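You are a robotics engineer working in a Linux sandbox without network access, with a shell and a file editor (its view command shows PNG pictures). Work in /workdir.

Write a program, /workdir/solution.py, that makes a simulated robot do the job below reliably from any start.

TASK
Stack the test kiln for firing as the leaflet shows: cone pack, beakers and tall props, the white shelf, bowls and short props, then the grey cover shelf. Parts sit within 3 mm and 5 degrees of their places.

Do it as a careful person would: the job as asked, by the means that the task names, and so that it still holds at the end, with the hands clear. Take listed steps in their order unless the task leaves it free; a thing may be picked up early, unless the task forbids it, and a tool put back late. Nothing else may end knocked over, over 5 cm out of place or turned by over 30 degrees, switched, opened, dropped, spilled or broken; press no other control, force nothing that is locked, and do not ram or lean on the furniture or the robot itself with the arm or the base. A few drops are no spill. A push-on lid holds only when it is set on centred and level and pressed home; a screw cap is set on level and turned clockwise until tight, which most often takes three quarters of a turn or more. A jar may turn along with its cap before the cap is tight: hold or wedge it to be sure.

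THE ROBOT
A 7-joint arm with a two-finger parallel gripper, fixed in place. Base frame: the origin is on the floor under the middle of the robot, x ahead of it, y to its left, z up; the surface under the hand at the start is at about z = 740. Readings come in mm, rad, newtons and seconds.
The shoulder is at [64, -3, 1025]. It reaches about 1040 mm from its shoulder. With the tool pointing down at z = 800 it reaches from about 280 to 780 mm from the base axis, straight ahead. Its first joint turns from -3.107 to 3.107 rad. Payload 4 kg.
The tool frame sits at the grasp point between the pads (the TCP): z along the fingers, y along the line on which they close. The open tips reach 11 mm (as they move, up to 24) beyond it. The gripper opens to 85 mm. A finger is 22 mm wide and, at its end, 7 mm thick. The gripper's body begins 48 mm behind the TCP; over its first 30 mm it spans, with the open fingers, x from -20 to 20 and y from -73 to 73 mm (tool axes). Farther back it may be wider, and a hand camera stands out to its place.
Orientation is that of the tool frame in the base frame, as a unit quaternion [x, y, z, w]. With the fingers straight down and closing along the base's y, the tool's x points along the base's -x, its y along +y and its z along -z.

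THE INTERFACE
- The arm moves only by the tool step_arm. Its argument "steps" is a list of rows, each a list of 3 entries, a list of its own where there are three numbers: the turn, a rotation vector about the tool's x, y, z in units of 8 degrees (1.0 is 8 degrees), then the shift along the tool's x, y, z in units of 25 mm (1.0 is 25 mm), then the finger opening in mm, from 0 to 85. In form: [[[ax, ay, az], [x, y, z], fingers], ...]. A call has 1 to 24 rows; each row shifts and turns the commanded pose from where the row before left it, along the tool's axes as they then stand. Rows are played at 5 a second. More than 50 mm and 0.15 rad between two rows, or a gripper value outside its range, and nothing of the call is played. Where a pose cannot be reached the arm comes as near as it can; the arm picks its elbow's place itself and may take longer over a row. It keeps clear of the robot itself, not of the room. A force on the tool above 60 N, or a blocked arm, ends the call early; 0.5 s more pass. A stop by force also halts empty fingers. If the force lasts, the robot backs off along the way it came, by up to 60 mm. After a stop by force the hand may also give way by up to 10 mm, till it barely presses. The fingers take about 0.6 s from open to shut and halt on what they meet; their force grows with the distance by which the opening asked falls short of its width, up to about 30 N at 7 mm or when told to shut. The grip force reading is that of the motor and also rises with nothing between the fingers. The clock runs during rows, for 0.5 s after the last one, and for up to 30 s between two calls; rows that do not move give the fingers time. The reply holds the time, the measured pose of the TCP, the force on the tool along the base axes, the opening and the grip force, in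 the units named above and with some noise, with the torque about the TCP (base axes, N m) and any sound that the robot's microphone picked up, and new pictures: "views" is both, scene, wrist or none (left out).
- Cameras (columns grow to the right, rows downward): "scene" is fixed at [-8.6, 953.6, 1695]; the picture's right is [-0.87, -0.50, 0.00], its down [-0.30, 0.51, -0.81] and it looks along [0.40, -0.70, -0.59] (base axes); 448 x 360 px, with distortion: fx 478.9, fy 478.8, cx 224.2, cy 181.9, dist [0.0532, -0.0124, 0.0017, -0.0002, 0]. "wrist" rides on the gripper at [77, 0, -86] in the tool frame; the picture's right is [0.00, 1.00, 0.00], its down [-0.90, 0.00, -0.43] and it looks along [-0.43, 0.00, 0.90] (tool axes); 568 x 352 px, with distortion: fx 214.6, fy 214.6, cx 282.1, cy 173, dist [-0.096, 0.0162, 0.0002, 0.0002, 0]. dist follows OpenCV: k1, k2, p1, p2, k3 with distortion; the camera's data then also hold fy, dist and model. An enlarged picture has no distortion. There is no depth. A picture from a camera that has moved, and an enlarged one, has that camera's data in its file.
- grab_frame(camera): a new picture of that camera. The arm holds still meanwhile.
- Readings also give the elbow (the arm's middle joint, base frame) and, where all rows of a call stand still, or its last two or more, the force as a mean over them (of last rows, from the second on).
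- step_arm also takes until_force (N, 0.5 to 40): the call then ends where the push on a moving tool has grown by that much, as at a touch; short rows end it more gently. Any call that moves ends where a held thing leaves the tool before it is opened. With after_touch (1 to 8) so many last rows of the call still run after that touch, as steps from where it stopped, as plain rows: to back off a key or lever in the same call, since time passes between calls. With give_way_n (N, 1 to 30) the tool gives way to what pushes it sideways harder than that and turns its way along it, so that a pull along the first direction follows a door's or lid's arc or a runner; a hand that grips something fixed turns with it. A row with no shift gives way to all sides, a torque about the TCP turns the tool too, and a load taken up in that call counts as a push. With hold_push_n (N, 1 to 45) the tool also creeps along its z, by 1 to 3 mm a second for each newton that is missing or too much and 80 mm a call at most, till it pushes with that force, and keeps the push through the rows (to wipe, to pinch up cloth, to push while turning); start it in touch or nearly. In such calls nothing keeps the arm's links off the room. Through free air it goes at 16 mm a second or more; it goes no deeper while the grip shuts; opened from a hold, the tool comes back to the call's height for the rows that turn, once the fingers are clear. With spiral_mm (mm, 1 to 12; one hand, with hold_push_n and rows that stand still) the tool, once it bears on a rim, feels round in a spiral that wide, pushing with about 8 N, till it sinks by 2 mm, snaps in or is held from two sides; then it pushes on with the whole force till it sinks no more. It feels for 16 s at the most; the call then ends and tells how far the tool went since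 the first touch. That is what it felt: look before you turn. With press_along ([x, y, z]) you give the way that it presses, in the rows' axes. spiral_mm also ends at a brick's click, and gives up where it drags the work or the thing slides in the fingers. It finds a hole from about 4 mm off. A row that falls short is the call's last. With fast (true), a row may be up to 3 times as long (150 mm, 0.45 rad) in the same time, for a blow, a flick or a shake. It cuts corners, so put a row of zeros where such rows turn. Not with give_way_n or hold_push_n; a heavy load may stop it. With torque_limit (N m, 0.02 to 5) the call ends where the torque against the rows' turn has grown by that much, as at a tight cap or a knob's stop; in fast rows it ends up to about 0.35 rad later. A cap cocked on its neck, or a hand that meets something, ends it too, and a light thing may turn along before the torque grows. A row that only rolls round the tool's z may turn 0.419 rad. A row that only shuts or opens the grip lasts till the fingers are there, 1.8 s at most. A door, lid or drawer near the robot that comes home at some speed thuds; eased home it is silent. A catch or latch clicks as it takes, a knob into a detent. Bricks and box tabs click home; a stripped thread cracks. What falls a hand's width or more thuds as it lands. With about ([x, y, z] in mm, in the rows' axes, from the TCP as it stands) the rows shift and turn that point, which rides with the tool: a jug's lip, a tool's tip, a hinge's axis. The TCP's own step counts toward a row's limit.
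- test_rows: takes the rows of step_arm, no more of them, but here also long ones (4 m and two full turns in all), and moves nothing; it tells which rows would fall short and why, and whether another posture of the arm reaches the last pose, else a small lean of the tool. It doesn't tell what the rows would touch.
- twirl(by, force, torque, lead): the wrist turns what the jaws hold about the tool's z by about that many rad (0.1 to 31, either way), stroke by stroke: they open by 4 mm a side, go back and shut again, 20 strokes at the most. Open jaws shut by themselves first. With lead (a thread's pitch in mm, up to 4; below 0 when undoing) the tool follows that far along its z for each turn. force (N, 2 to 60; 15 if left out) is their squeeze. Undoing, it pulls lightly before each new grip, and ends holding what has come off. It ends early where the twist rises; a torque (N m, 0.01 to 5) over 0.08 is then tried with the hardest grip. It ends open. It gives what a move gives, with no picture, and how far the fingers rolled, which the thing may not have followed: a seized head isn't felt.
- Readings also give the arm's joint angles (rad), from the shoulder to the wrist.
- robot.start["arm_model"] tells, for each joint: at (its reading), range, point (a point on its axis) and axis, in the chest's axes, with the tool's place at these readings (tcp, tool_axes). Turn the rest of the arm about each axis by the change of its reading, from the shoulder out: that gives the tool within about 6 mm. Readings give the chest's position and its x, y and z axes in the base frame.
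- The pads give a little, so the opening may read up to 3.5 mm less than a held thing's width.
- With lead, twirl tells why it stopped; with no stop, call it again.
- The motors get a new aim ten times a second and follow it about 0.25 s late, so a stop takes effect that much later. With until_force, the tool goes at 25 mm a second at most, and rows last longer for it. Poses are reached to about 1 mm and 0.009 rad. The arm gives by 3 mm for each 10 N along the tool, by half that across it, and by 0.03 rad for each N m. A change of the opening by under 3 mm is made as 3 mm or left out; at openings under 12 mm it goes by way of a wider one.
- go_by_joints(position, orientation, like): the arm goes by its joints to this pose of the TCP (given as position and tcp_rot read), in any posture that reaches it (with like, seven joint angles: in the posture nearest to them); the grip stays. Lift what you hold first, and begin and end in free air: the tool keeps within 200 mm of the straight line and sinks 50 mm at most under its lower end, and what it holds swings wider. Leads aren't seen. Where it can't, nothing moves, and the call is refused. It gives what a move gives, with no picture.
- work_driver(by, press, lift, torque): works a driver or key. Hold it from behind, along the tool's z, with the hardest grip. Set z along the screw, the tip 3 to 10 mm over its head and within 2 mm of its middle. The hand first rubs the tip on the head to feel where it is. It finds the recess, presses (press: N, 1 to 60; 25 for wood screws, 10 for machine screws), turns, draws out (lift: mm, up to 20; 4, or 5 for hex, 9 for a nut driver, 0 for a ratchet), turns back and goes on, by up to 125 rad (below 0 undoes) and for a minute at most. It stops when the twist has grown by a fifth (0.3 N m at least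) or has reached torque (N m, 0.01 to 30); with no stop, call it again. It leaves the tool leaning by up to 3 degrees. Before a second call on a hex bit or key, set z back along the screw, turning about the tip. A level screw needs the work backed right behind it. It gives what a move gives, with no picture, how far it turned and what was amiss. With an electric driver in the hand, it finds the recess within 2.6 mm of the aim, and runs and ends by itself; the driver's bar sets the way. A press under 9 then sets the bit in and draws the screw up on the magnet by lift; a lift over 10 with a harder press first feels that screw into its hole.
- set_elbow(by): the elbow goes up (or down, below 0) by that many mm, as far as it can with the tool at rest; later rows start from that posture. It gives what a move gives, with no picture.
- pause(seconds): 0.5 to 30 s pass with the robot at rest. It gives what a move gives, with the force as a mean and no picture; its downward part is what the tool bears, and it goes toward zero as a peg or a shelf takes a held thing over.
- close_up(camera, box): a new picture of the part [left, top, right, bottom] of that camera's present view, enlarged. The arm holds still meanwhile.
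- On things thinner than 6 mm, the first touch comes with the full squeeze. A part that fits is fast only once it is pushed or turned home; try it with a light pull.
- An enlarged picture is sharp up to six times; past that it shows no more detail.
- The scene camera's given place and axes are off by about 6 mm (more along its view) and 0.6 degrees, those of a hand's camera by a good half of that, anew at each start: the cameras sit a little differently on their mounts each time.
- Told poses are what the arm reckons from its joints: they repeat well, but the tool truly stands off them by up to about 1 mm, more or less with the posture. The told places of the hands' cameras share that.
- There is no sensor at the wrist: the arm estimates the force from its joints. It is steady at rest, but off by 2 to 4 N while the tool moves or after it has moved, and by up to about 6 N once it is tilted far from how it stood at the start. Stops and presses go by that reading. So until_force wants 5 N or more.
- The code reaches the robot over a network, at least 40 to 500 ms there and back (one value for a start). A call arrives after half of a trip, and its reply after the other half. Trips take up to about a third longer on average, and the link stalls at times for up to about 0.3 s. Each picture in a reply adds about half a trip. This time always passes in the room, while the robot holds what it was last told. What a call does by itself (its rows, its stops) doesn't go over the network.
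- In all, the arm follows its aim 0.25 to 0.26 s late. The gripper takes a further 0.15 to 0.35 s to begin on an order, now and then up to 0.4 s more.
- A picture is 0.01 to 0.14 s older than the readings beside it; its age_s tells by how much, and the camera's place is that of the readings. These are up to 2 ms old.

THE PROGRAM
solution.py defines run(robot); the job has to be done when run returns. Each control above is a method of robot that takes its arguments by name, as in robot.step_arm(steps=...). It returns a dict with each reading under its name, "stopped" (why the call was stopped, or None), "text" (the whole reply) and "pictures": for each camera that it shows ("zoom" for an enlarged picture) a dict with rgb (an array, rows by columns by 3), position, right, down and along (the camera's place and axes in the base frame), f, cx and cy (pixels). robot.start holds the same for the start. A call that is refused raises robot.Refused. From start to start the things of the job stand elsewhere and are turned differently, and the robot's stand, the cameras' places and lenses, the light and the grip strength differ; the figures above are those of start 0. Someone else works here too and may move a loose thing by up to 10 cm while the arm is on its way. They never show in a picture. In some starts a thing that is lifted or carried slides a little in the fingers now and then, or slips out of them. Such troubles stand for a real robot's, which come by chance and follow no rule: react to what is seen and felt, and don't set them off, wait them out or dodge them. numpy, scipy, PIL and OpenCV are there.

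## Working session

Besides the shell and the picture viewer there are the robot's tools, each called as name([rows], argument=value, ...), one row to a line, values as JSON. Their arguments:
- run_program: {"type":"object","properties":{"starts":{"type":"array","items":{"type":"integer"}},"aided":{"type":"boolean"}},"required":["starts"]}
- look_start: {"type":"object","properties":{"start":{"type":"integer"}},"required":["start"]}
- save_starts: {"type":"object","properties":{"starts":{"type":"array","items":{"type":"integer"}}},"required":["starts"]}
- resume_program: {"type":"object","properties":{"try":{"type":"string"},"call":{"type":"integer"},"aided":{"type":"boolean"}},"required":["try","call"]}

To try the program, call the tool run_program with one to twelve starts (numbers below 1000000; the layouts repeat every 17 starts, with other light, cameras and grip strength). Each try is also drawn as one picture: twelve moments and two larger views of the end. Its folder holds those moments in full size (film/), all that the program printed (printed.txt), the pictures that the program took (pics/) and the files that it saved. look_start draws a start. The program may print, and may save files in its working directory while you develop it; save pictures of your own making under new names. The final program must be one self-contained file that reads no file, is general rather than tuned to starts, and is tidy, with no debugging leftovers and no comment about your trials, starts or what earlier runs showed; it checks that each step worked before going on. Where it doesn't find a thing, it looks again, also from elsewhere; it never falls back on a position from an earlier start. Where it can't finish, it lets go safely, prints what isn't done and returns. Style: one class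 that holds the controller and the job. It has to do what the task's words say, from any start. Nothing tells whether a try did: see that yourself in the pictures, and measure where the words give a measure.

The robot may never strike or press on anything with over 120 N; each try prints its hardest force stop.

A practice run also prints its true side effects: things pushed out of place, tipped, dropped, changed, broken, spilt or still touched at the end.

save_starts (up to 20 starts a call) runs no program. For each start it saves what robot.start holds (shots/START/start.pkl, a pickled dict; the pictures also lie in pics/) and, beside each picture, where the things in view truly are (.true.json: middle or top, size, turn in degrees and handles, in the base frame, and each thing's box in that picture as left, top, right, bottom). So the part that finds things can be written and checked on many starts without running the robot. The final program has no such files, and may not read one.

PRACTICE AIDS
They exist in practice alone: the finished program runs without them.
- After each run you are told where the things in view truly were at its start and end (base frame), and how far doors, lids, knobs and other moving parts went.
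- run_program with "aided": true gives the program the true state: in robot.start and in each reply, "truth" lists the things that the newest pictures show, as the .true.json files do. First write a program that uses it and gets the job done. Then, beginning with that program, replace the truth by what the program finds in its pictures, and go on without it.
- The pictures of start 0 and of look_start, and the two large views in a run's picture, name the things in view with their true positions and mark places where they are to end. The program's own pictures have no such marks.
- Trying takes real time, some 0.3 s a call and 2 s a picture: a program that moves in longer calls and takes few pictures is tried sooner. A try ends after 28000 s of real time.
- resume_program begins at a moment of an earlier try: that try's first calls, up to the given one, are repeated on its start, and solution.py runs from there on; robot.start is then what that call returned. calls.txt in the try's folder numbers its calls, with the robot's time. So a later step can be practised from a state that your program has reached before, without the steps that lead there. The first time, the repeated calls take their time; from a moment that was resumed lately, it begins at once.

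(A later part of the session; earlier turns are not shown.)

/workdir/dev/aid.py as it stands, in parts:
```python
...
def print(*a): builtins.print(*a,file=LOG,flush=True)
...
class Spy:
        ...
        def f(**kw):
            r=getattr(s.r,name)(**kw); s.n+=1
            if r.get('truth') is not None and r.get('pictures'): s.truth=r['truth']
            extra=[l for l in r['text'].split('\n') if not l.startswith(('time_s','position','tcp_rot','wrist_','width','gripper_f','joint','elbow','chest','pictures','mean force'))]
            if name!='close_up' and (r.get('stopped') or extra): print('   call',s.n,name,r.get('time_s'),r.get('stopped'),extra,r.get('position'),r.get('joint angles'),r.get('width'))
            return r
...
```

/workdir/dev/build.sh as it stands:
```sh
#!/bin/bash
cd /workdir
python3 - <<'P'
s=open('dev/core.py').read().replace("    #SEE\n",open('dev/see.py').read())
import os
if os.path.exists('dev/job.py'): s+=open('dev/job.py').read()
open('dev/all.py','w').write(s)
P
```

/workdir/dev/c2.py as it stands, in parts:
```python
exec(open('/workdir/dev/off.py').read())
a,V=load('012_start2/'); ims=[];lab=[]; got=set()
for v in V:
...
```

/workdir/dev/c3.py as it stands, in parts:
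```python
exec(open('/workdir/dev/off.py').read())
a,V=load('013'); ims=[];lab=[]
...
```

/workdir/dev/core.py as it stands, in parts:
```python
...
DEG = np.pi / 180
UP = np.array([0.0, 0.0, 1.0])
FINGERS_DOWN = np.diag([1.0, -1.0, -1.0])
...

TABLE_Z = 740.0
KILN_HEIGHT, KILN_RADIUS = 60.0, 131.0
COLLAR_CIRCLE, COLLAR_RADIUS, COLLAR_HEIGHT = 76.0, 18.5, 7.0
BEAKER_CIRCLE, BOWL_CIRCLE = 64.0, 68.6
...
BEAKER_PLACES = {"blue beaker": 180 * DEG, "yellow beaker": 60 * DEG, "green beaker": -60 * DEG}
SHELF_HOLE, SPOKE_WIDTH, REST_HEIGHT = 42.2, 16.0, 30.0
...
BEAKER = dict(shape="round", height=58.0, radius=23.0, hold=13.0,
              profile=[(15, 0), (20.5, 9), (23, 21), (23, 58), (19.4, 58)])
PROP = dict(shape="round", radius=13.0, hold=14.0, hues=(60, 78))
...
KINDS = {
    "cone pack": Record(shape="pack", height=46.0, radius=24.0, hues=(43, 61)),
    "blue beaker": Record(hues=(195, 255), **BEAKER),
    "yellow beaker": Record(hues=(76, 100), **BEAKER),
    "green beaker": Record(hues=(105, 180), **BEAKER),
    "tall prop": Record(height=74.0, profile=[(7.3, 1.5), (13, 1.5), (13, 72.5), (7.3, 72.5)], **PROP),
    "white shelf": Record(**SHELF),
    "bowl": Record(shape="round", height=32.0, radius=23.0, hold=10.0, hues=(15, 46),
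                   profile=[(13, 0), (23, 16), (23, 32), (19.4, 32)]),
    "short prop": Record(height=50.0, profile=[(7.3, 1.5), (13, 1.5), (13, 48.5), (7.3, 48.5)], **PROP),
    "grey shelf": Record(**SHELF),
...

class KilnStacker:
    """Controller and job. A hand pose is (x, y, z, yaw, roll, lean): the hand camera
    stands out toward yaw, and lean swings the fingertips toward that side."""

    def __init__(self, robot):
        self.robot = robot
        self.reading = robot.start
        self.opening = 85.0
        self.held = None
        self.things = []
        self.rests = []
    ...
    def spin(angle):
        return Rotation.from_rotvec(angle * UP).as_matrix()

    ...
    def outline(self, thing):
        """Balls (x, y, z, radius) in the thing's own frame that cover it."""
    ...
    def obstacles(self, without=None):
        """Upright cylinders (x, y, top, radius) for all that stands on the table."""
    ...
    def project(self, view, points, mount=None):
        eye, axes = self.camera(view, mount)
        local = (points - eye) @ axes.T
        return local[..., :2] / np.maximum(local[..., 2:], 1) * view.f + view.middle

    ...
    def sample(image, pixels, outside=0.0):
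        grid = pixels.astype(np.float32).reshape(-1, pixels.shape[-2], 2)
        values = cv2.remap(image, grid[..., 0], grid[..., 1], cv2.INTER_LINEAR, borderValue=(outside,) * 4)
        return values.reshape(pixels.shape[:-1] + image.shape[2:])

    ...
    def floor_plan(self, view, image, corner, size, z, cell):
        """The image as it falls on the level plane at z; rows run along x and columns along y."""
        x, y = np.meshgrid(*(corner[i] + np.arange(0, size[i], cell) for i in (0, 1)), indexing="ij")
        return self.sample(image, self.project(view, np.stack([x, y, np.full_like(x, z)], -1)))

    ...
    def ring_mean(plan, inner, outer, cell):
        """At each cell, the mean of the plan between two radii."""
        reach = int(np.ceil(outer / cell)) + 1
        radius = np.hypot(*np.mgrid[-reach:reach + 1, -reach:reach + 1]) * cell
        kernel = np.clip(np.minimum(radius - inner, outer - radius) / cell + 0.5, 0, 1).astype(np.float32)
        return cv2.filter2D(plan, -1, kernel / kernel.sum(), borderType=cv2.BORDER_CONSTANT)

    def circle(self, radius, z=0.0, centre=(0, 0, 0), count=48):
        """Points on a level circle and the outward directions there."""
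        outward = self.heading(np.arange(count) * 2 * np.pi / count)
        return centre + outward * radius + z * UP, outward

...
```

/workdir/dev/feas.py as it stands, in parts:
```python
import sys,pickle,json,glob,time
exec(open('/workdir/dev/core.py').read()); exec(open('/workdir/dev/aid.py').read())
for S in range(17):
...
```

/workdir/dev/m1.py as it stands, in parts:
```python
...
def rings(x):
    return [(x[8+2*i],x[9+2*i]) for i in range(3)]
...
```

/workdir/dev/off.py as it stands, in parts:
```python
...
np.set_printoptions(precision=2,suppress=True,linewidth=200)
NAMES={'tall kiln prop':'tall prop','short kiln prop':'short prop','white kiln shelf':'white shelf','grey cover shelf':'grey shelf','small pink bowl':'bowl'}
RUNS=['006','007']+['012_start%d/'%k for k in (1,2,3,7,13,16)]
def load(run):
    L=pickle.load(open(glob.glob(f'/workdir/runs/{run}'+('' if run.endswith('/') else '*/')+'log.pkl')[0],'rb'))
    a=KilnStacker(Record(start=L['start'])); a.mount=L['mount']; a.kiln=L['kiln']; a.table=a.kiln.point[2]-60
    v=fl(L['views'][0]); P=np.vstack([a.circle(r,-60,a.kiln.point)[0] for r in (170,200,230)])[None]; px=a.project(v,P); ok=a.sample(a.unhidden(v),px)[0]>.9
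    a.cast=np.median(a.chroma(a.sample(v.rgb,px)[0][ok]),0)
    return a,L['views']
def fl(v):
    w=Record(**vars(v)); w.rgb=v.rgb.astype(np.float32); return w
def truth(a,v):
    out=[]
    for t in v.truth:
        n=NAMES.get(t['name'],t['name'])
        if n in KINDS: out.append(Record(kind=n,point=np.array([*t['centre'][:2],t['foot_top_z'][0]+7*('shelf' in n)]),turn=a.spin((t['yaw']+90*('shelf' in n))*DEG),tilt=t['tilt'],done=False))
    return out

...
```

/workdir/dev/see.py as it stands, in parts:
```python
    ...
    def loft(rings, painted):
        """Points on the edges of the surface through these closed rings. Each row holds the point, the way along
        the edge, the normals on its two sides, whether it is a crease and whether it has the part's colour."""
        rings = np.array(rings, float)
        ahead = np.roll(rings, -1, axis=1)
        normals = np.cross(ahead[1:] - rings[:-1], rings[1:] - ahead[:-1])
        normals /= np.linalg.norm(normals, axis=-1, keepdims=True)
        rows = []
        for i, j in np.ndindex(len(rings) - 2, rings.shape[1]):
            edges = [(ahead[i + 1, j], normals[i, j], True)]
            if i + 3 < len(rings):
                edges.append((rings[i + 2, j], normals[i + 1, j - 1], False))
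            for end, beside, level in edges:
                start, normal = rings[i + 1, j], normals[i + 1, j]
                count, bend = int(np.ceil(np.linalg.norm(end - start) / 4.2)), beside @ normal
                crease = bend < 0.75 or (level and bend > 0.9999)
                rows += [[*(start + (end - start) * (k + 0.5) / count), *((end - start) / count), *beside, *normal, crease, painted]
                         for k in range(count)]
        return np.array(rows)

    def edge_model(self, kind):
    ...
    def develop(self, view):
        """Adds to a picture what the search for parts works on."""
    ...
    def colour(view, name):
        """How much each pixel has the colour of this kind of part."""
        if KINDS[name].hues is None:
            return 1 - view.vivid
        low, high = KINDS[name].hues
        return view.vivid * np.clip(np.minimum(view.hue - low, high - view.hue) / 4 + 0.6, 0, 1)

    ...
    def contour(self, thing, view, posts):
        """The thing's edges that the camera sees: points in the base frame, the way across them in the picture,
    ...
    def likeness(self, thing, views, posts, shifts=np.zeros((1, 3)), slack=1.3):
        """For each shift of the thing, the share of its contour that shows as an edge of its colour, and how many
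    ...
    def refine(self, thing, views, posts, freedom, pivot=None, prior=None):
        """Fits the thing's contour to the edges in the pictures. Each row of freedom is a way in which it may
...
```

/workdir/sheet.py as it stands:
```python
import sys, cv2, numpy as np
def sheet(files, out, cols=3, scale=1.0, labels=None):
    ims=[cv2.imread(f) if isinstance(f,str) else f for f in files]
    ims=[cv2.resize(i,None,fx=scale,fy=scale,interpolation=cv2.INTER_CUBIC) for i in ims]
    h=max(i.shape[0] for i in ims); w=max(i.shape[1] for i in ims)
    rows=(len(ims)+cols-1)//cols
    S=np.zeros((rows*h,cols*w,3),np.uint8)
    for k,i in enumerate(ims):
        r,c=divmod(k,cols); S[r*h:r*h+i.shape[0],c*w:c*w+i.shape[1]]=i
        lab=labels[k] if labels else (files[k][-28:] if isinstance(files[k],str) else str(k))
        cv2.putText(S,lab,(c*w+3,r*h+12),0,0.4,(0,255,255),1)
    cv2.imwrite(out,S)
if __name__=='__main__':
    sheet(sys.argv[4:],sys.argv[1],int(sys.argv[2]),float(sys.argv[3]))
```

View /workdir/v/a.png

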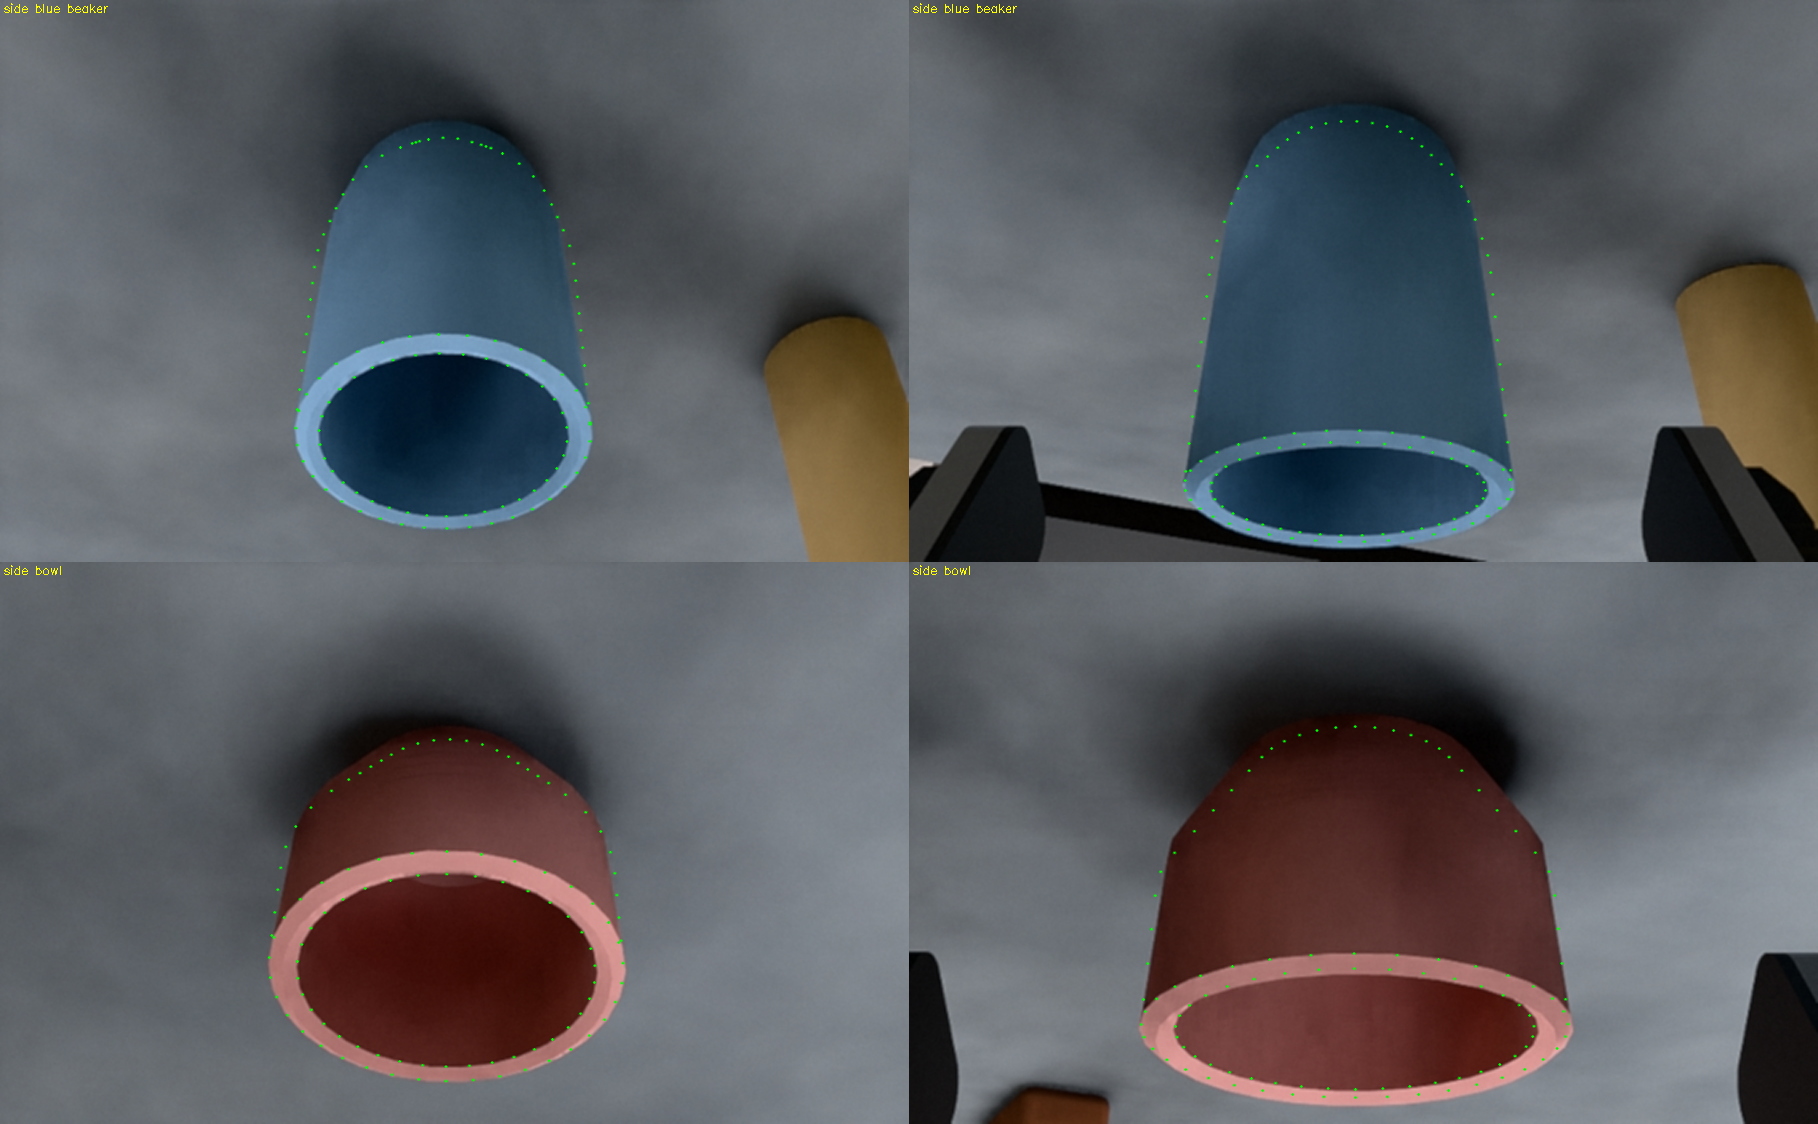

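```bash
cd /workdir && cat > dev/c4.py <<'E'
exec(open('/workdir/dev/off.py').read())
import collections
sets=collections.defaultdict(list)
for run in ['013','012_start2/','012_start3/','012_start7/','007']:
    a,V=load(run)
    for v in V:
        tag,_,kind=v.tag.partition(' ')
        if tag in('side','low','near') and kind in KINDS:
            v=a.develop(fl(v)); T=[t for t in truth(a,v) if t.kind==kind]
            if not T: continue
            t=min(T,key=lambda t:np.linalg.norm(t.point-v.tcp)); t.point[2]+=a.table-740
            sets[kind.split()[-1] if 'prop' not in kind else kind].append((a,v,t,3 if tag=='side' else 1))
def fit(name,make,x0):
    S=sets[name][:22]; x=np.array(x0,float)
    for it,reach in enumerate((2.5,2,1.2,.8,.6,.6)):
        rows=[];rhs=[];W=[]
        def model(x,a,t):
            k=Record(**vars(KINDS[t.kind])); k.profile=make(x); a.models[t.kind]=a.edge_model(k)
        for i,(a,v,t,w) in enumerate(S):
            model(x,a,t); f=a.refine(t,[v],a.obstacles(),np.diag([3,3,.01,1e-4,1e-4,1e-4])); e=a.contour(f,v,a.obstacles())
            px=a.project(v,e.points); off=np.linspace(-reach,reach,41)*e.scale; L=px[:,None]+off[:,None]*e.across[:,None]; st=e.across[:,None]*.8
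            c=np.linalg.norm(a.sample(v.tone,L+st)-a.sample(v.tone,L-st),axis=-1); gap=off[c.argmax(1)]/e.scale
            loc=(e.points-f.point)@f.turn; r=np.hypot(loc[:,0],loc[:,1]); P=np.array(make(x)); J=np.zeros((len(r),len(x)+2*len(S)))
            # interpolation weight along the profile
            best=np.full(len(r),1e9); seg=np.zeros(len(r),int); u=np.zeros(len(r))
            for k in range(len(P)-1):
                d=P[k+1]-P[k]; q=np.column_stack([r,loc[:,2]])-P[k]; uu=np.clip(q@d/(d@d),0,1); dist=np.linalg.norm(q-uu[:,None]*d,axis=1); m=dist<best; best[m],seg[m],u[m]=dist[m],k,uu[m]
            for j in range(len(x)):
                dP=np.array(make(x+np.eye(len(x))[j]))-P; d=dP[seg]*(1-u[:,None])+dP[seg+1]*u[:,None]
                mv=np.column_stack([loc[:,:2]/r[:,None]*d[:,:1],d[:,1]])@f.turn.T
                J[:,j]=((a.project(v,e.points+.01*mv)-px)*e.across).sum(1)*100/e.scale
            for j in range(2): J[:,len(x)+2*i+j]=((a.project(v,e.points+.01*np.eye(3)[j])-px)*e.across).sum(1)*100/e.scale
            rows.append(J);rhs.append(gap);W.append(w*e.weight*a.sample(v.clear,L).min(1)*np.clip(c.max(1)/.1,0,1))
        J,g,W=np.vstack(rows),np.concatenate(rhs),np.concatenate(W); d=np.zeros(J.shape[1])
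        for _ in range(8):
            w=W/(1+((g-J@d)/(reach/3))**2); d=np.linalg.solve(J.T*w@J+2*np.eye(len(d)),J.T*w@g)
        x+=d[:len(x)]
    print(name,np.round(make(x),2).tolist(),np.median(abs(g-J@d)))
fit('beaker',lambda x:[(x[0],0),(x[1],x[2]),(x[3],x[6]),(x[4],x[5])],[18,22,18,23,19.4,57,58])
fit('bowl',lambda x:[(x[0],0),(x[1],x[2]),(x[3],x[6]),(x[4],x[5])],[15,22.5,16,23,19.4,31,32])
for n,h in(('tall prop',74),('short prop',50)): fit(n,lambda x:[(7.3,1.5),(x[0],x[1]),(x[0],x[2]),(x[3],x[4])],[13,1.5,h-1.5,7.3,h-1.5])
E
python3 dev/c4.py
```

```text
beaker [[18.04, 0.0], [20.83, 11.11], [23.02, 58.07], [22.57, 57.81]] 0.0922409266474051
bowl [[15.34, 0.0], [21.91, 11.36], [23.11, 31.86], [20.53, 30.93]] 0.06467927145019897
tall prop [[7.3, 1.5], [13.07, 0.15], [13.07, 72.47], [8.26, 72.35]] 0.06677993744665778
short prop [[7.3, 1.5], [13.06, 0.32], [13.06, 48.43], [8.03, 48.35]] 0.06327309697658409
```

```bash
cd /workdir && python3 - <<'E'
s=open('dev/see.py').read()
s=s.replace("edges = [(ahead[i + 1, j], normals[i, j], True)]","edges = [(ahead[i + 1, j], normals[i, j], i in (0, len(rings) - 3))]")
s=s.replace('''            for end, beside, level in edges:
                start, normal = rings[i + 1, j], normals[i + 1, j]
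                count, bend = int(np.ceil(np.linalg.norm(end - start) / 4.2)), beside @ normal
                crease = bend < 0.75 or (level and bend > 0.9999)
''','''            for end, beside, outermost in edges:
                start, normal = rings[i + 1, j], normals[i + 1, j]
                count, crease = int(np.ceil(np.linalg.norm(end - start) / 4.2)), outermost or beside @ normal < 0.75
''')
open('dev/see.py','w').write(s)
E
dev/build.sh; sed -i 's/\[18,22,18,23,19.4,57,58\]/[18,21,12,23,19.4,57,58]/; s/\[15,22.5,16,23,19.4,31,32\]/[15,22,12,23,19.4,31,32]/; s/(2.5,2,1.2,.8,.6,.6)/(1.2,1.2,1,.8,.6,.6)/' dev/c4.py; python3 dev/c4.py
```

```text
beaker [[18.06, 0.0], [20.83, 11.03], [23.05, 58.04], [19.23, 58.06]] 0.08994033896869091
bowl [[15.12, 0.0], [21.87, 11.6], [23.08, 32.08], [19.29, 32.05]] 0.059801872338992104
tall prop [[7.3, 1.5], [13.06, 0.34], [13.06, 72.59], [7.28, 72.14]] 0.06251581882447522
short prop [[7.3, 1.5], [13.05, 0.52], [13.05, 48.56], [7.3, 48.11]] 0.0613229935030356
```

```bash
cd /workdir && python3 - <<'E'
s=open('dev/core.py').read()
s=s.replace("[(15, 0), (20.5, 9), (23, 21), (23, 58), (19.4, 58)]","[(18, 0), (20.8, 11), (23, 58), (19.2, 58)]")
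s=s.replace("[(13, 0), (23, 16), (23, 32), (19.4, 32)]","[(15.1, 0), (21.9, 11.6), (23, 32), (19.3, 32)]")
s=s.replace("[(7.3, 1.5), (13, 1.5), (13, 72.5), (7.3, 72.5)]","[(7.3, 1.8), (13, 0.8), (13, 72.6), (7.3, 72.2)]")
s=s.replace("[(7.3, 1.5), (13, 1.5), (13, 48.5), (7.3, 48.5)]","[(7.3, 1.8), (13, 0.8), (13, 48.6), (7.3, 48.2)]")
open('dev/core.py','w').write(s)
E
cat >> dev/see.py <<'E'
    def postures(self, name, fallen):
        """The ways in which a part stands, or lies when it has fallen: its turn and its origin's height over the ground."""
        kind, yaws = KINDS[name], np.arange(0, 360, 15) * DEG
        if not fallen:
            return [(self.spin(yaw), 0.0) for yaw in {"round": yaws[:1], "pack": yaws[:12], "shelf": yaws[:8]}[kind.shape]]
        if kind.shape == "round":
            (low_radius, low), (high_radius, high) = kind.profile[1:3]
            tipped = Rotation.from_euler("y", np.pi / 2 - np.arctan2(high_radius - low_radius, high - low)).as_matrix()
        else:
            tipped = Rotation.from_euler("x", np.pi / 2).as_matrix()
        lift = -(self.models[name][:, :3] @ tipped[2]).min()
        if "prop" in name:
            return [(self.spin(yaw) @ tipped, lift) for yaw in yaws[:12]]
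        return [(self.spin(yaw) @ tipped, lift) for yaw in yaws] + [(FINGERS_DOWN, kind.height)] * (kind.shape == "round")

    @staticmethod
    def middle(thing):
        return thing.point + thing.turn[:, 2] * KINDS[thing.kind].height / 2

    def best_fit(self, guesses, views, posts, reach, loose=False):
        """The guess that fits the pictures best once it is shifted by up to reach and refined, with its likeness.
        A loose thing may also be tilted or stand higher or lower."""
        steps = np.linspace(-reach, reach, 2 * int(np.ceil(reach / 3)) + 1)
        shifts = np.stack(np.meshgrid(steps, steps, 0), -1).reshape(-1, 3)
        rough = []
        for guess in guesses:
            share, seen = self.likeness(guess, views, posts, shifts, 2.0)
            share *= np.minimum(seen / (0.7 * seen.max() + 1e-6), 1)
            rough.append((share.max(), Record(kind=guess.kind, point=guess.point + shifts[share.argmax()], turn=guess.turn)))
        fits = []
        for _, guess in sorted(rough, key=lambda pair: -pair[0])[:3]:
            spins = KINDS[guess.kind].shape != "round" or abs(guess.turn[2, 2]) < 0.9
            freedom = np.diag([4, 4, 6 * loose, 0.15 * loose, 0.15 * loose, 0.15 * spins])
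            fit = self.refine(guess, views, posts, freedom, self.middle(guess))
            fit.likeness, fit.seen = (value[0] for value in self.likeness(fit, views, posts))
            fits.append(fit)
        return max(fits, key=lambda fit: fit.likeness)

    def on_table(self, points):
        local = (points - self.kiln.point) @ self.kiln.turn
        return (local[..., 0] > -TABLE_FRONT) & (local[..., 0] < TABLE_BACK) & (abs(local[..., 1]) < TABLE_HALF)

    def plans(self, views, images, z, centre, half, cell):
        """The mean of one image from each view on the level plane at z, where the hand does not hide it."""
        corner, size = centre[:2] - half, 2 * np.asarray(half)
        seen = sum(self.floor_plan(view, view.clear, corner, size, z, cell) for view in views)
        total = sum(self.floor_plan(view, view.clear * image, corner, size, z, cell) for view, image in zip(views, images))
        cells = np.stack(np.meshgrid(*(corner[i] + np.arange(0, size[i], cell) for i in (0, 1)), z, indexing="ij"), -1)[:, :, 0]
        return total / np.maximum(seen, 0.5), seen, cells

    @staticmethod
    def peaks(score, cells, least, apart, count):
        spots = []
        while len(spots) < count and score.max() > least:
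            spots.append(cells[np.unravel_index(score.argmax(), score.shape)])
            score = np.where(np.linalg.norm(cells - spots[-1], axis=-1) < apart, -np.inf, score)
        return spots

    def supports(self):
        """The level surfaces that small parts come to rest on, highest first: middle and radius."""
        shelves = [(thing.point + KINDS[thing.kind].height * UP, KINDS[thing.kind].radius)
                   for thing in self.things if KINDS[thing.kind].shape == "shelf"]
        levels = shelves + [(self.kiln.point, KILN_RADIUS), (self.kiln.point - KILN_HEIGHT * UP, TABLE_HALF * 1.5)]
        return sorted(levels, key=lambda level: -level[0][2])

    def coloured_spots(self, name, views):
        """Spots on the supports where the pictures show the colour of this kind of part, and no known part explains it."""
        images = []
        for view in views:
            images.append(self.colour(view, name))
            for thing in self.things:
                if KINDS[thing.kind].hues == KINDS[name].hues:
                    pixels = self.project(view, self.models[thing.kind][:, :3] @ thing.turn.T + thing.point)
                    cv2.fillConvexPoly(images[-1], cv2.convexHull(np.clip(pixels, -9000, 9000).astype(np.int32)), 0)
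        spots = []
        for centre, radius in self.supports():
            share, seen, cells = self.plans(views, images, centre[2] + 11, centre, [min(radius, TABLE_FRONT), min(radius, TABLE_HALF)], 3.0)
            score = self.ring_mean(share, -9, 12, 3.0) * np.minimum(0.6 + 0.2 * seen, 1)
            score *= self.on_table(cells) & (np.linalg.norm((cells - centre)[..., :2], axis=-1) < radius)
            if radius > KILN_RADIUS:
                score *= np.linalg.norm((cells - self.kiln.point)[..., :2], axis=-1) > KILN_RADIUS
            spots += [spot - 11 * UP for spot in self.peaks(score, cells, 0.25, 26, 10)]
        return sorted(spots, key=lambda spot: spot[2])

    def shelf_spots(self, views):
        """Spots where the pictures show a pale disc with a darker middle, at the heights at which shelves lie."""
        spots = []
        for z in (self.table + REST_HEIGHT, self.kiln.point[2] + 100):
            light, seen, cells = self.plans(views, [view.tone.mean(-1) for view in views], z + 9, self.kiln.point, [TABLE_FRONT, TABLE_HALF], 3.0)
            light = np.where(seen > 0.5, light, np.median(light[seen > 0.5]))
            hole, inner, outer, beyond = (self.ring_mean(light, *radii, 3.0) for radii in ((18, 38), (47, 62), (78, 90), (100, 112)))
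            score = np.minimum(inner - hole, 2 * (outer - beyond)) * self.on_table(cells)
            spots += [spot - 9 * UP for spot in self.peaks(score, cells, 0.08, 100, 3)]
        return spots

    def overlaps(self, thing):
        balls = self.outline(thing)[:, :3] @ thing.turn.T + thing.point
        return any(np.linalg.norm(balls[:, None] - (self.outline(other)[:, :3] @ other.turn.T + other.point), axis=-1).min() < 3.5
                   or np.linalg.norm(self.middle(thing) - self.middle(other)) < 20 for other in self.things)

    def missing(self):
        return [name for name in KINDS if sum(thing.kind == name for thing in self.things) < PARTS.count(name)]

    def find_parts(self, views):
        """Adds to the known things those missing ones that the pictures show, standing or fallen."""
        if any(KINDS[name].shape == "shelf" for name in self.missing()):
            for spot in self.shelf_spots(views):
                guesses = [Record(kind="white shelf", point=spot, turn=turn) for turn, _ in self.postures("white shelf", False)]
                fit = self.best_fit(guesses, views, self.obstacles(), 9)
                if fit.likeness < GOOD_FIT:
                    fit = self.best_fit([fit], views, self.obstacles(), 9, loose=True)
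                fit.kind = self.shelf_kind(fit, views)
                self.admit(fit)
        for fallen in (False, True):
            for hues in dict.fromkeys(KINDS[name].hues for name in self.missing() if KINDS[name].hues):
                names = [name for name in KINDS if KINDS[name].hues == hues]
                for spot in self.coloured_spots(names[0], views):
                    if not set(names) & set(self.missing()):
                        break
                    near = sorted(views, key=lambda view: -self.likeness(Record(kind=names[0], point=spot, turn=np.eye(3)), [view], self.obstacles())[1][0]
                                  + np.linalg.norm(view.eye - spot) / 1000)[:3]
                    guesses = [Record(kind=name, point=spot + lift * UP - turn[:, 2] * [1, 1, 0] * KINDS[name].height / 2, turn=turn)
                               for name in names for turn, lift in self.postures(name, fallen)]
                    self.admit(self.best_fit(guesses, near, self.obstacles(), 21))

    def shelf_kind(self, shelf, views):
        """Tells the shelves apart by how light they are against the table."""
        ratios = []
        for view in views:
            face = self.project(view, self.circle(55, 9)[0] @ shelf.turn.T + shelf.point)
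            around = self.project(view, self.circle(190, 0, shelf.point * [1, 1, 0] + self.table * UP)[0])
            lights = [self.sample(view.tone, pixels).mean(-1)[self.sample(view.clear, pixels) > 0.9] for pixels in (face, around)]
            if min(map(len, lights)) > 12:
                ratios.append(np.median(lights[0]) - np.median(lights[1]))
        print('ratios',np.round(ratios,2)) #DEV
        return "white shelf" if ratios and np.median(ratios) > 0.42 else "grey shelf"

    def admit(self, fit):
        ok = fit.likeness > GOOD_FIT and fit.seen > 0.3 and fit.kind in self.missing() and not self.overlaps(fit)
        self.note('admit', fit, ok) #DEV
        if ok:
            self.things.append(fit)

E
python3 - <<'E'
s=open('/workdir/dev/core.py').read()
s=s.replace('TABLE_Z = 740.0\n','TABLE_Z = 740.0\nTABLE_FRONT, TABLE_BACK, TABLE_HALF = 440.0, 300.0, 685.0\n')
s=s.replace('''

class KilnStacker''','''PARTS = (["cone pack", *BEAKER_PLACES] + ["tall prop"] * 3 + ["white shelf"]
         + ["bowl"] * 3 + ["short prop"] * 3 + ["grey shelf"])
GOOD_FIT = 0.6


class KilnStacker''')
open('/workdir/dev/core.py','w').write(s)
E
dev/build.sh; cat > dev/c5.py <<'E'
exec(open('/workdir/dev/off.py').read())
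for run in RUNS:
    a,V=load(run); S=[a.develop(fl(v)) for v in V if v.tag=='survey']; T=[t for v in S for t in truth(a,v)]; out=[]
    def note(w,f,ok):
        t=min(T,key=lambda t:np.linalg.norm(t.point-f.point)); d=np.linalg.norm((t.point-f.point)[:2])
        out.append(f"{'+' if ok else '-'}{f.kind[:7]}{'' if t.kind==f.kind else '!'} {f.likeness:.2f}/{f.seen:.1f} d{d:.1f}"+('' if f.turn[2,2]>.99 else ' LYING'))
    a.note=note; t0=time.time(); a.find_parts(S); print(run,round(time.time()-t0,1),a.missing(),' | '.join(out))
E
python3 dev/c5.py
```

```text
ratios [0.74 0.8  0.71 0.7 ]
ratios [0.28 0.17 0.17 0.26 0.29]
ratios [-0.53 -0.46 -0.67]
ratios [-0.33]
ratios [0.15 1.02]
ratios [-0.31 -0.42]
006 4.2 [] +white s 0.96/3.1 d0.8 | +grey sh 0.96/3.8 d1.5 | -grey sh! 0.35/3.0 d125.6 | -grey sh 0.24/0.3 d219.7 | -white s! 0.24/1.4 d185.4 | -grey sh! 0.42/2.0 d198.6 | +cone pa 0.79/2.7 d0.7 | +blue be 0.76/2.3 d0.7 | +yellow  0.92/3.0 d1.0 | +green b 0.71/3.0 d1.3 | +tall pr 0.98/3.0 d1.5 | +short p 0.98/3.0 d1.4 | +tall pr 0.98/2.3 d1.6 | +short p 0.98/3.0 d0.7 | +tall pr 0.98/3.0 d1.0 | +short p 0.98/3.0 d1.5 | +bowl 0.94/2.4 d2.2 | +bowl 0.94/2.7 d2.1 | +bowl 0.94/2.9 d2.8
ratios [0.74 1.03 0.73 0.86 0.61]
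ratios [ 0.29  0.12  0.16  0.32 -0.02]
ratios [-0.03  0.23  0.08 -0.25 -0.11]
ratios [0.11]
ratios [ 0.04 -0.4 ]
ratios []
007 4.1 [] +white s 0.96/3.7 d1.9 | +grey sh 0.95/3.6 d1.9 | -grey sh! 0.46/4.4 d29.0 | -grey sh! 0.28/0.6 d265.5 | -grey sh! 0.45/2.2 d124.8 | -grey sh! 0.20/0.6 d148.5 | +cone pa 0.87/2.6 d1.6 | +blue be 0.85/2.6 d2.3 | +yellow  0.98/3.0 d2.5 | +green b 0.75/3.0 d2.2 | +short p 0.98/3.0 d1.9 | +short p 0.93/3.0 d1.9 | +short p 0.95/3.0 d1.8 | +tall pr 0.98/3.0 d1.6 | +tall pr 0.96/2.6 d2.0 | -short p 0.49/2.0 d96.4 | -tall pr 0.98/2.3 d1.5 | -tall pr 0.96/1.9 d1.9 | +tall pr 0.96/3.0 d2.2 | +bowl 0.84/3.0 d3.1 | +bowl 0.77/2.6 d3.7 | +bowl 0.83/3.0 d3.5
ratios [0.71 0.83 0.78 0.66 0.48]
ratios [0.38 0.19 0.17 0.27 0.21]
ratios [ 0.6   0.05 -0.13 -0.53  0.16  0.54]
ratios [-0.01]
ratios [-0.48 -0.35]
ratios [-0.04  0.74  0.01  0.02]
012_start1/ 3.9 [] +white s 0.96/4.1 d2.5 | +grey sh 0.96/3.9 d3.2 | -grey sh! 0.43/3.7 d48.2 | -grey sh! 0.23/0.4 d155.4 | -grey sh! 0.44/2.1 d110.9 | -grey sh! 0.39/2.9 d86.7 | +cone pa 0.89/2.9 d1.7 | +blue be 0.86/3.0 d2.4 | +yellow  0.90/2.6 d2.1 | +green b 0.73/3.0 d2.2 | +tall pr 0.98/3.0 d3.1 | +tall pr 0.98/3.0 d2.4 | +short p 0.98/3.0 d3.3 | +short p 0.98/3.0 d1.7 | +short p 0.96/2.9 d2.3 | +tall pr 0.96/2.9 d2.3 | +bowl 0.90/3.0 d3.4 | +bowl 0.95/3.0 d3.1 | -bowl 0.95/2.2 d3.6 | +bowl 0.97/3.0 d3.1
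ratios [0.66 0.84 0.7  0.69 0.48]
ratios [0.33 0.21 0.12 0.35 0.31]
ratios [-0.36 -0.12 -0.7 ]
ratios [-0.31 -0.38]
ratios [0.24]
ratios [0.08 0.65 0.61]
012_start2/ 3.9 [] +white s 0.96/3.4 d1.8 | +grey sh 0.96/3.8 d1.0 | -grey sh! 0.46/2.9 d129.1 | -grey sh! 0.42/2.1 d167.0 | -grey sh! 0.18/0.2 d202.7 | -white s! 0.43/3.0 d51.7 | +cone pa 0.71/2.7 d1.0 | +blue be 0.83/3.0 d2.0 | +yellow  0.95/1.6 d1.2 | +green b 0.73/2.8 d2.5 | +tall pr 0.97/2.0 d0.5 | +tall pr 0.98/3.0 d0.9 | +short p 0.98/3.0 d1.1 | +short p 0.98/3.0 d1.6 | +short p 0.97/3.0 d1.6 | +tall pr 0.98/2.5 d0.7 | +bowl 0.93/3.0 d3.5 | +bowl 0.97/3.0 d1.3 | +bowl 0.92/3.0 d2.3
ratios [0.76 0.8  0.77 0.66 0.5 ]
ratios [0.29 0.16 0.15 0.25 0.18]
ratios [-0.14  0.1   0.26  0.19  0.1   0.04]
ratios [-0.3  -0.36]
ratios [ 0.18 -0.05  0.17]
ratios [-0.02  0.71  0.04 -0.05]
012_start3/ 4.1 [] +white s 0.97/3.8 d1.8 | +grey sh 0.96/4.0 d1.3 | -grey sh! 0.44/3.2 d57.9 | -grey sh! 0.44/2.3 d43.0 | -grey sh 0.38/2.4 d146.2 | -grey sh! 0.33/2.8 d103.0 | +cone pa 0.90/3.0 d1.5 | +blue be 0.78/3.0 d1.4 | +yellow  0.93/3.0 d1.3 | +green b 0.77/2.4 d1.5 | +tall pr 0.98/3.0 d1.4 | +tall pr 0.98/2.5 d1.0 | +short p 0.98/3.0 d1.7 | +short p 0.98/3.0 d1.6 | +tall pr 0.98/3.0 d1.0 | +short p 0.98/3.0 d1.0 | +bowl 0.98/3.0 d0.8 | +bowl 0.98/3.0 d1.1 | +bowl 0.98/3.0 d1.3
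ratios [0.66 0.85 0.79 0.72 0.31]
ratios [0.27 0.16 0.13 0.27 0.2 ]
ratios [-0.34 -0.65 -0.58]
ratios [-0.29 -0.15]
ratios [-0.33 -0.17  0.36]
ratios [0.2]
012_start7/ 3.9 [] +white s 0.97/3.4 d1.4 | +grey sh 0.96/4.2 d1.6 | -grey sh! 0.47/3.0 d131.1 | -grey sh 0.41/2.2 d132.0 | -grey sh! 0.44/2.9 d48.1 | -grey sh! 0.25/1.1 d161.0 | +cone pa 0.88/2.6 d2.4 | +blue be 0.83/2.6 d2.4 | +yellow  0.91/2.7 d2.1 | +green b 0.73/3.0 d2.5 | +short p 0.98/3.0 d0.9 | +tall pr 0.98/3.0 d1.4 | +short p 0.98/2.2 d1.0 | +tall pr 0.98/3.0 d1.5 | +short p 0.98/3.0 d1.6 | +tall pr 0.98/3.0 d1.1 | +bowl 0.96/3.0 d2.5 | +bowl 0.97/3.0 d2.4 | +bowl 0.96/3.0 d2.6
ratios [0.7  0.94 0.78 0.79 0.27]
ratios [0.32 0.23 0.29 0.33 0.23]
ratios [-0.09 -0.31 -0.61]
ratios [-0.11 -0.31]
ratios [0.18 0.97]
ratios [-0.16]
012_start13/ 4.0 [] +white s 0.96/3.3 d1.1 | +grey sh 0.95/4.2 d0.9 | -grey sh! 0.48/3.0 d132.5 | -grey sh! 0.43/2.3 d93.0 | -white s! 0.28/1.3 d87.6 | -grey sh! 0.29/0.6 d214.8 | +cone pa 0.87/3.0 d1.4 | +blue be 0.84/3.0 d1.2 | +yellow  0.97/3.0 d0.9 | +green b 0.76/3.0 d0.8 | +tall pr 0.98/3.0 d1.1 | +short p 0.98/3.0 d0.5 | +tall pr 0.98/3.0 d1.1 | +short p 0.98/2.2 d1.1 | +short p 0.98/3.0 d0.5 | -short p 0.47/3.0 d136.9 | -tall pr 0.98/2.1 d1.0 | -tall pr! 0.43/3.0 d186.5 | -short p 0.43/3.0 d149.7 | +tall pr 0.98/3.0 d0.7 | +bowl 0.94/3.0 d1.9 | +bowl 0.96/3.0 d0.8 | +bowl 0.98/3.0 d0.6
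ratios [0.75 0.77 0.78 0.8 ]
ratios [0.25 0.13 0.1  0.22 0.21]
ratios [-0.1  -0.18 -0.41]
ratios [0.12 0.94]
ratios [-0.4]
ratios [-0.05 -0.05  0.39]
012_start16/ 3.9 [] +white s 0.97/3.9 d1.0 | +grey sh 0.96/4.2 d2.0 | -grey sh! 0.36/2.3 d113.9 | -white s! 0.22/1.4 d58.9 | -grey sh! 0.24/0.4 d121.3 | -grey sh! 0.43/2.7 d90.4 | +cone pa 0.90/3.0 d1.4 | +blue be 0.81/3.0 d1.7 | +yellow  0.92/2.7 d2.7 | +green b 0.78/2.6 d2.1 | +tall pr 0.98/3.0 d2.4 | +short p 0.98/3.0 d1.1 | +short p 0.98/3.0 d1.2 | +short p 0.98/3.0 d1.7 | +tall pr 0.98/3.0 d1.5 | +tall pr 0.98/3.0 d1.5 | +bowl 0.96/2.9 d2.7 | +bowl 0.97/3.0 d2.4 | -bowl 0.94/2.2 d2.8 | +bowl 0.95/1.2 d2.7
```

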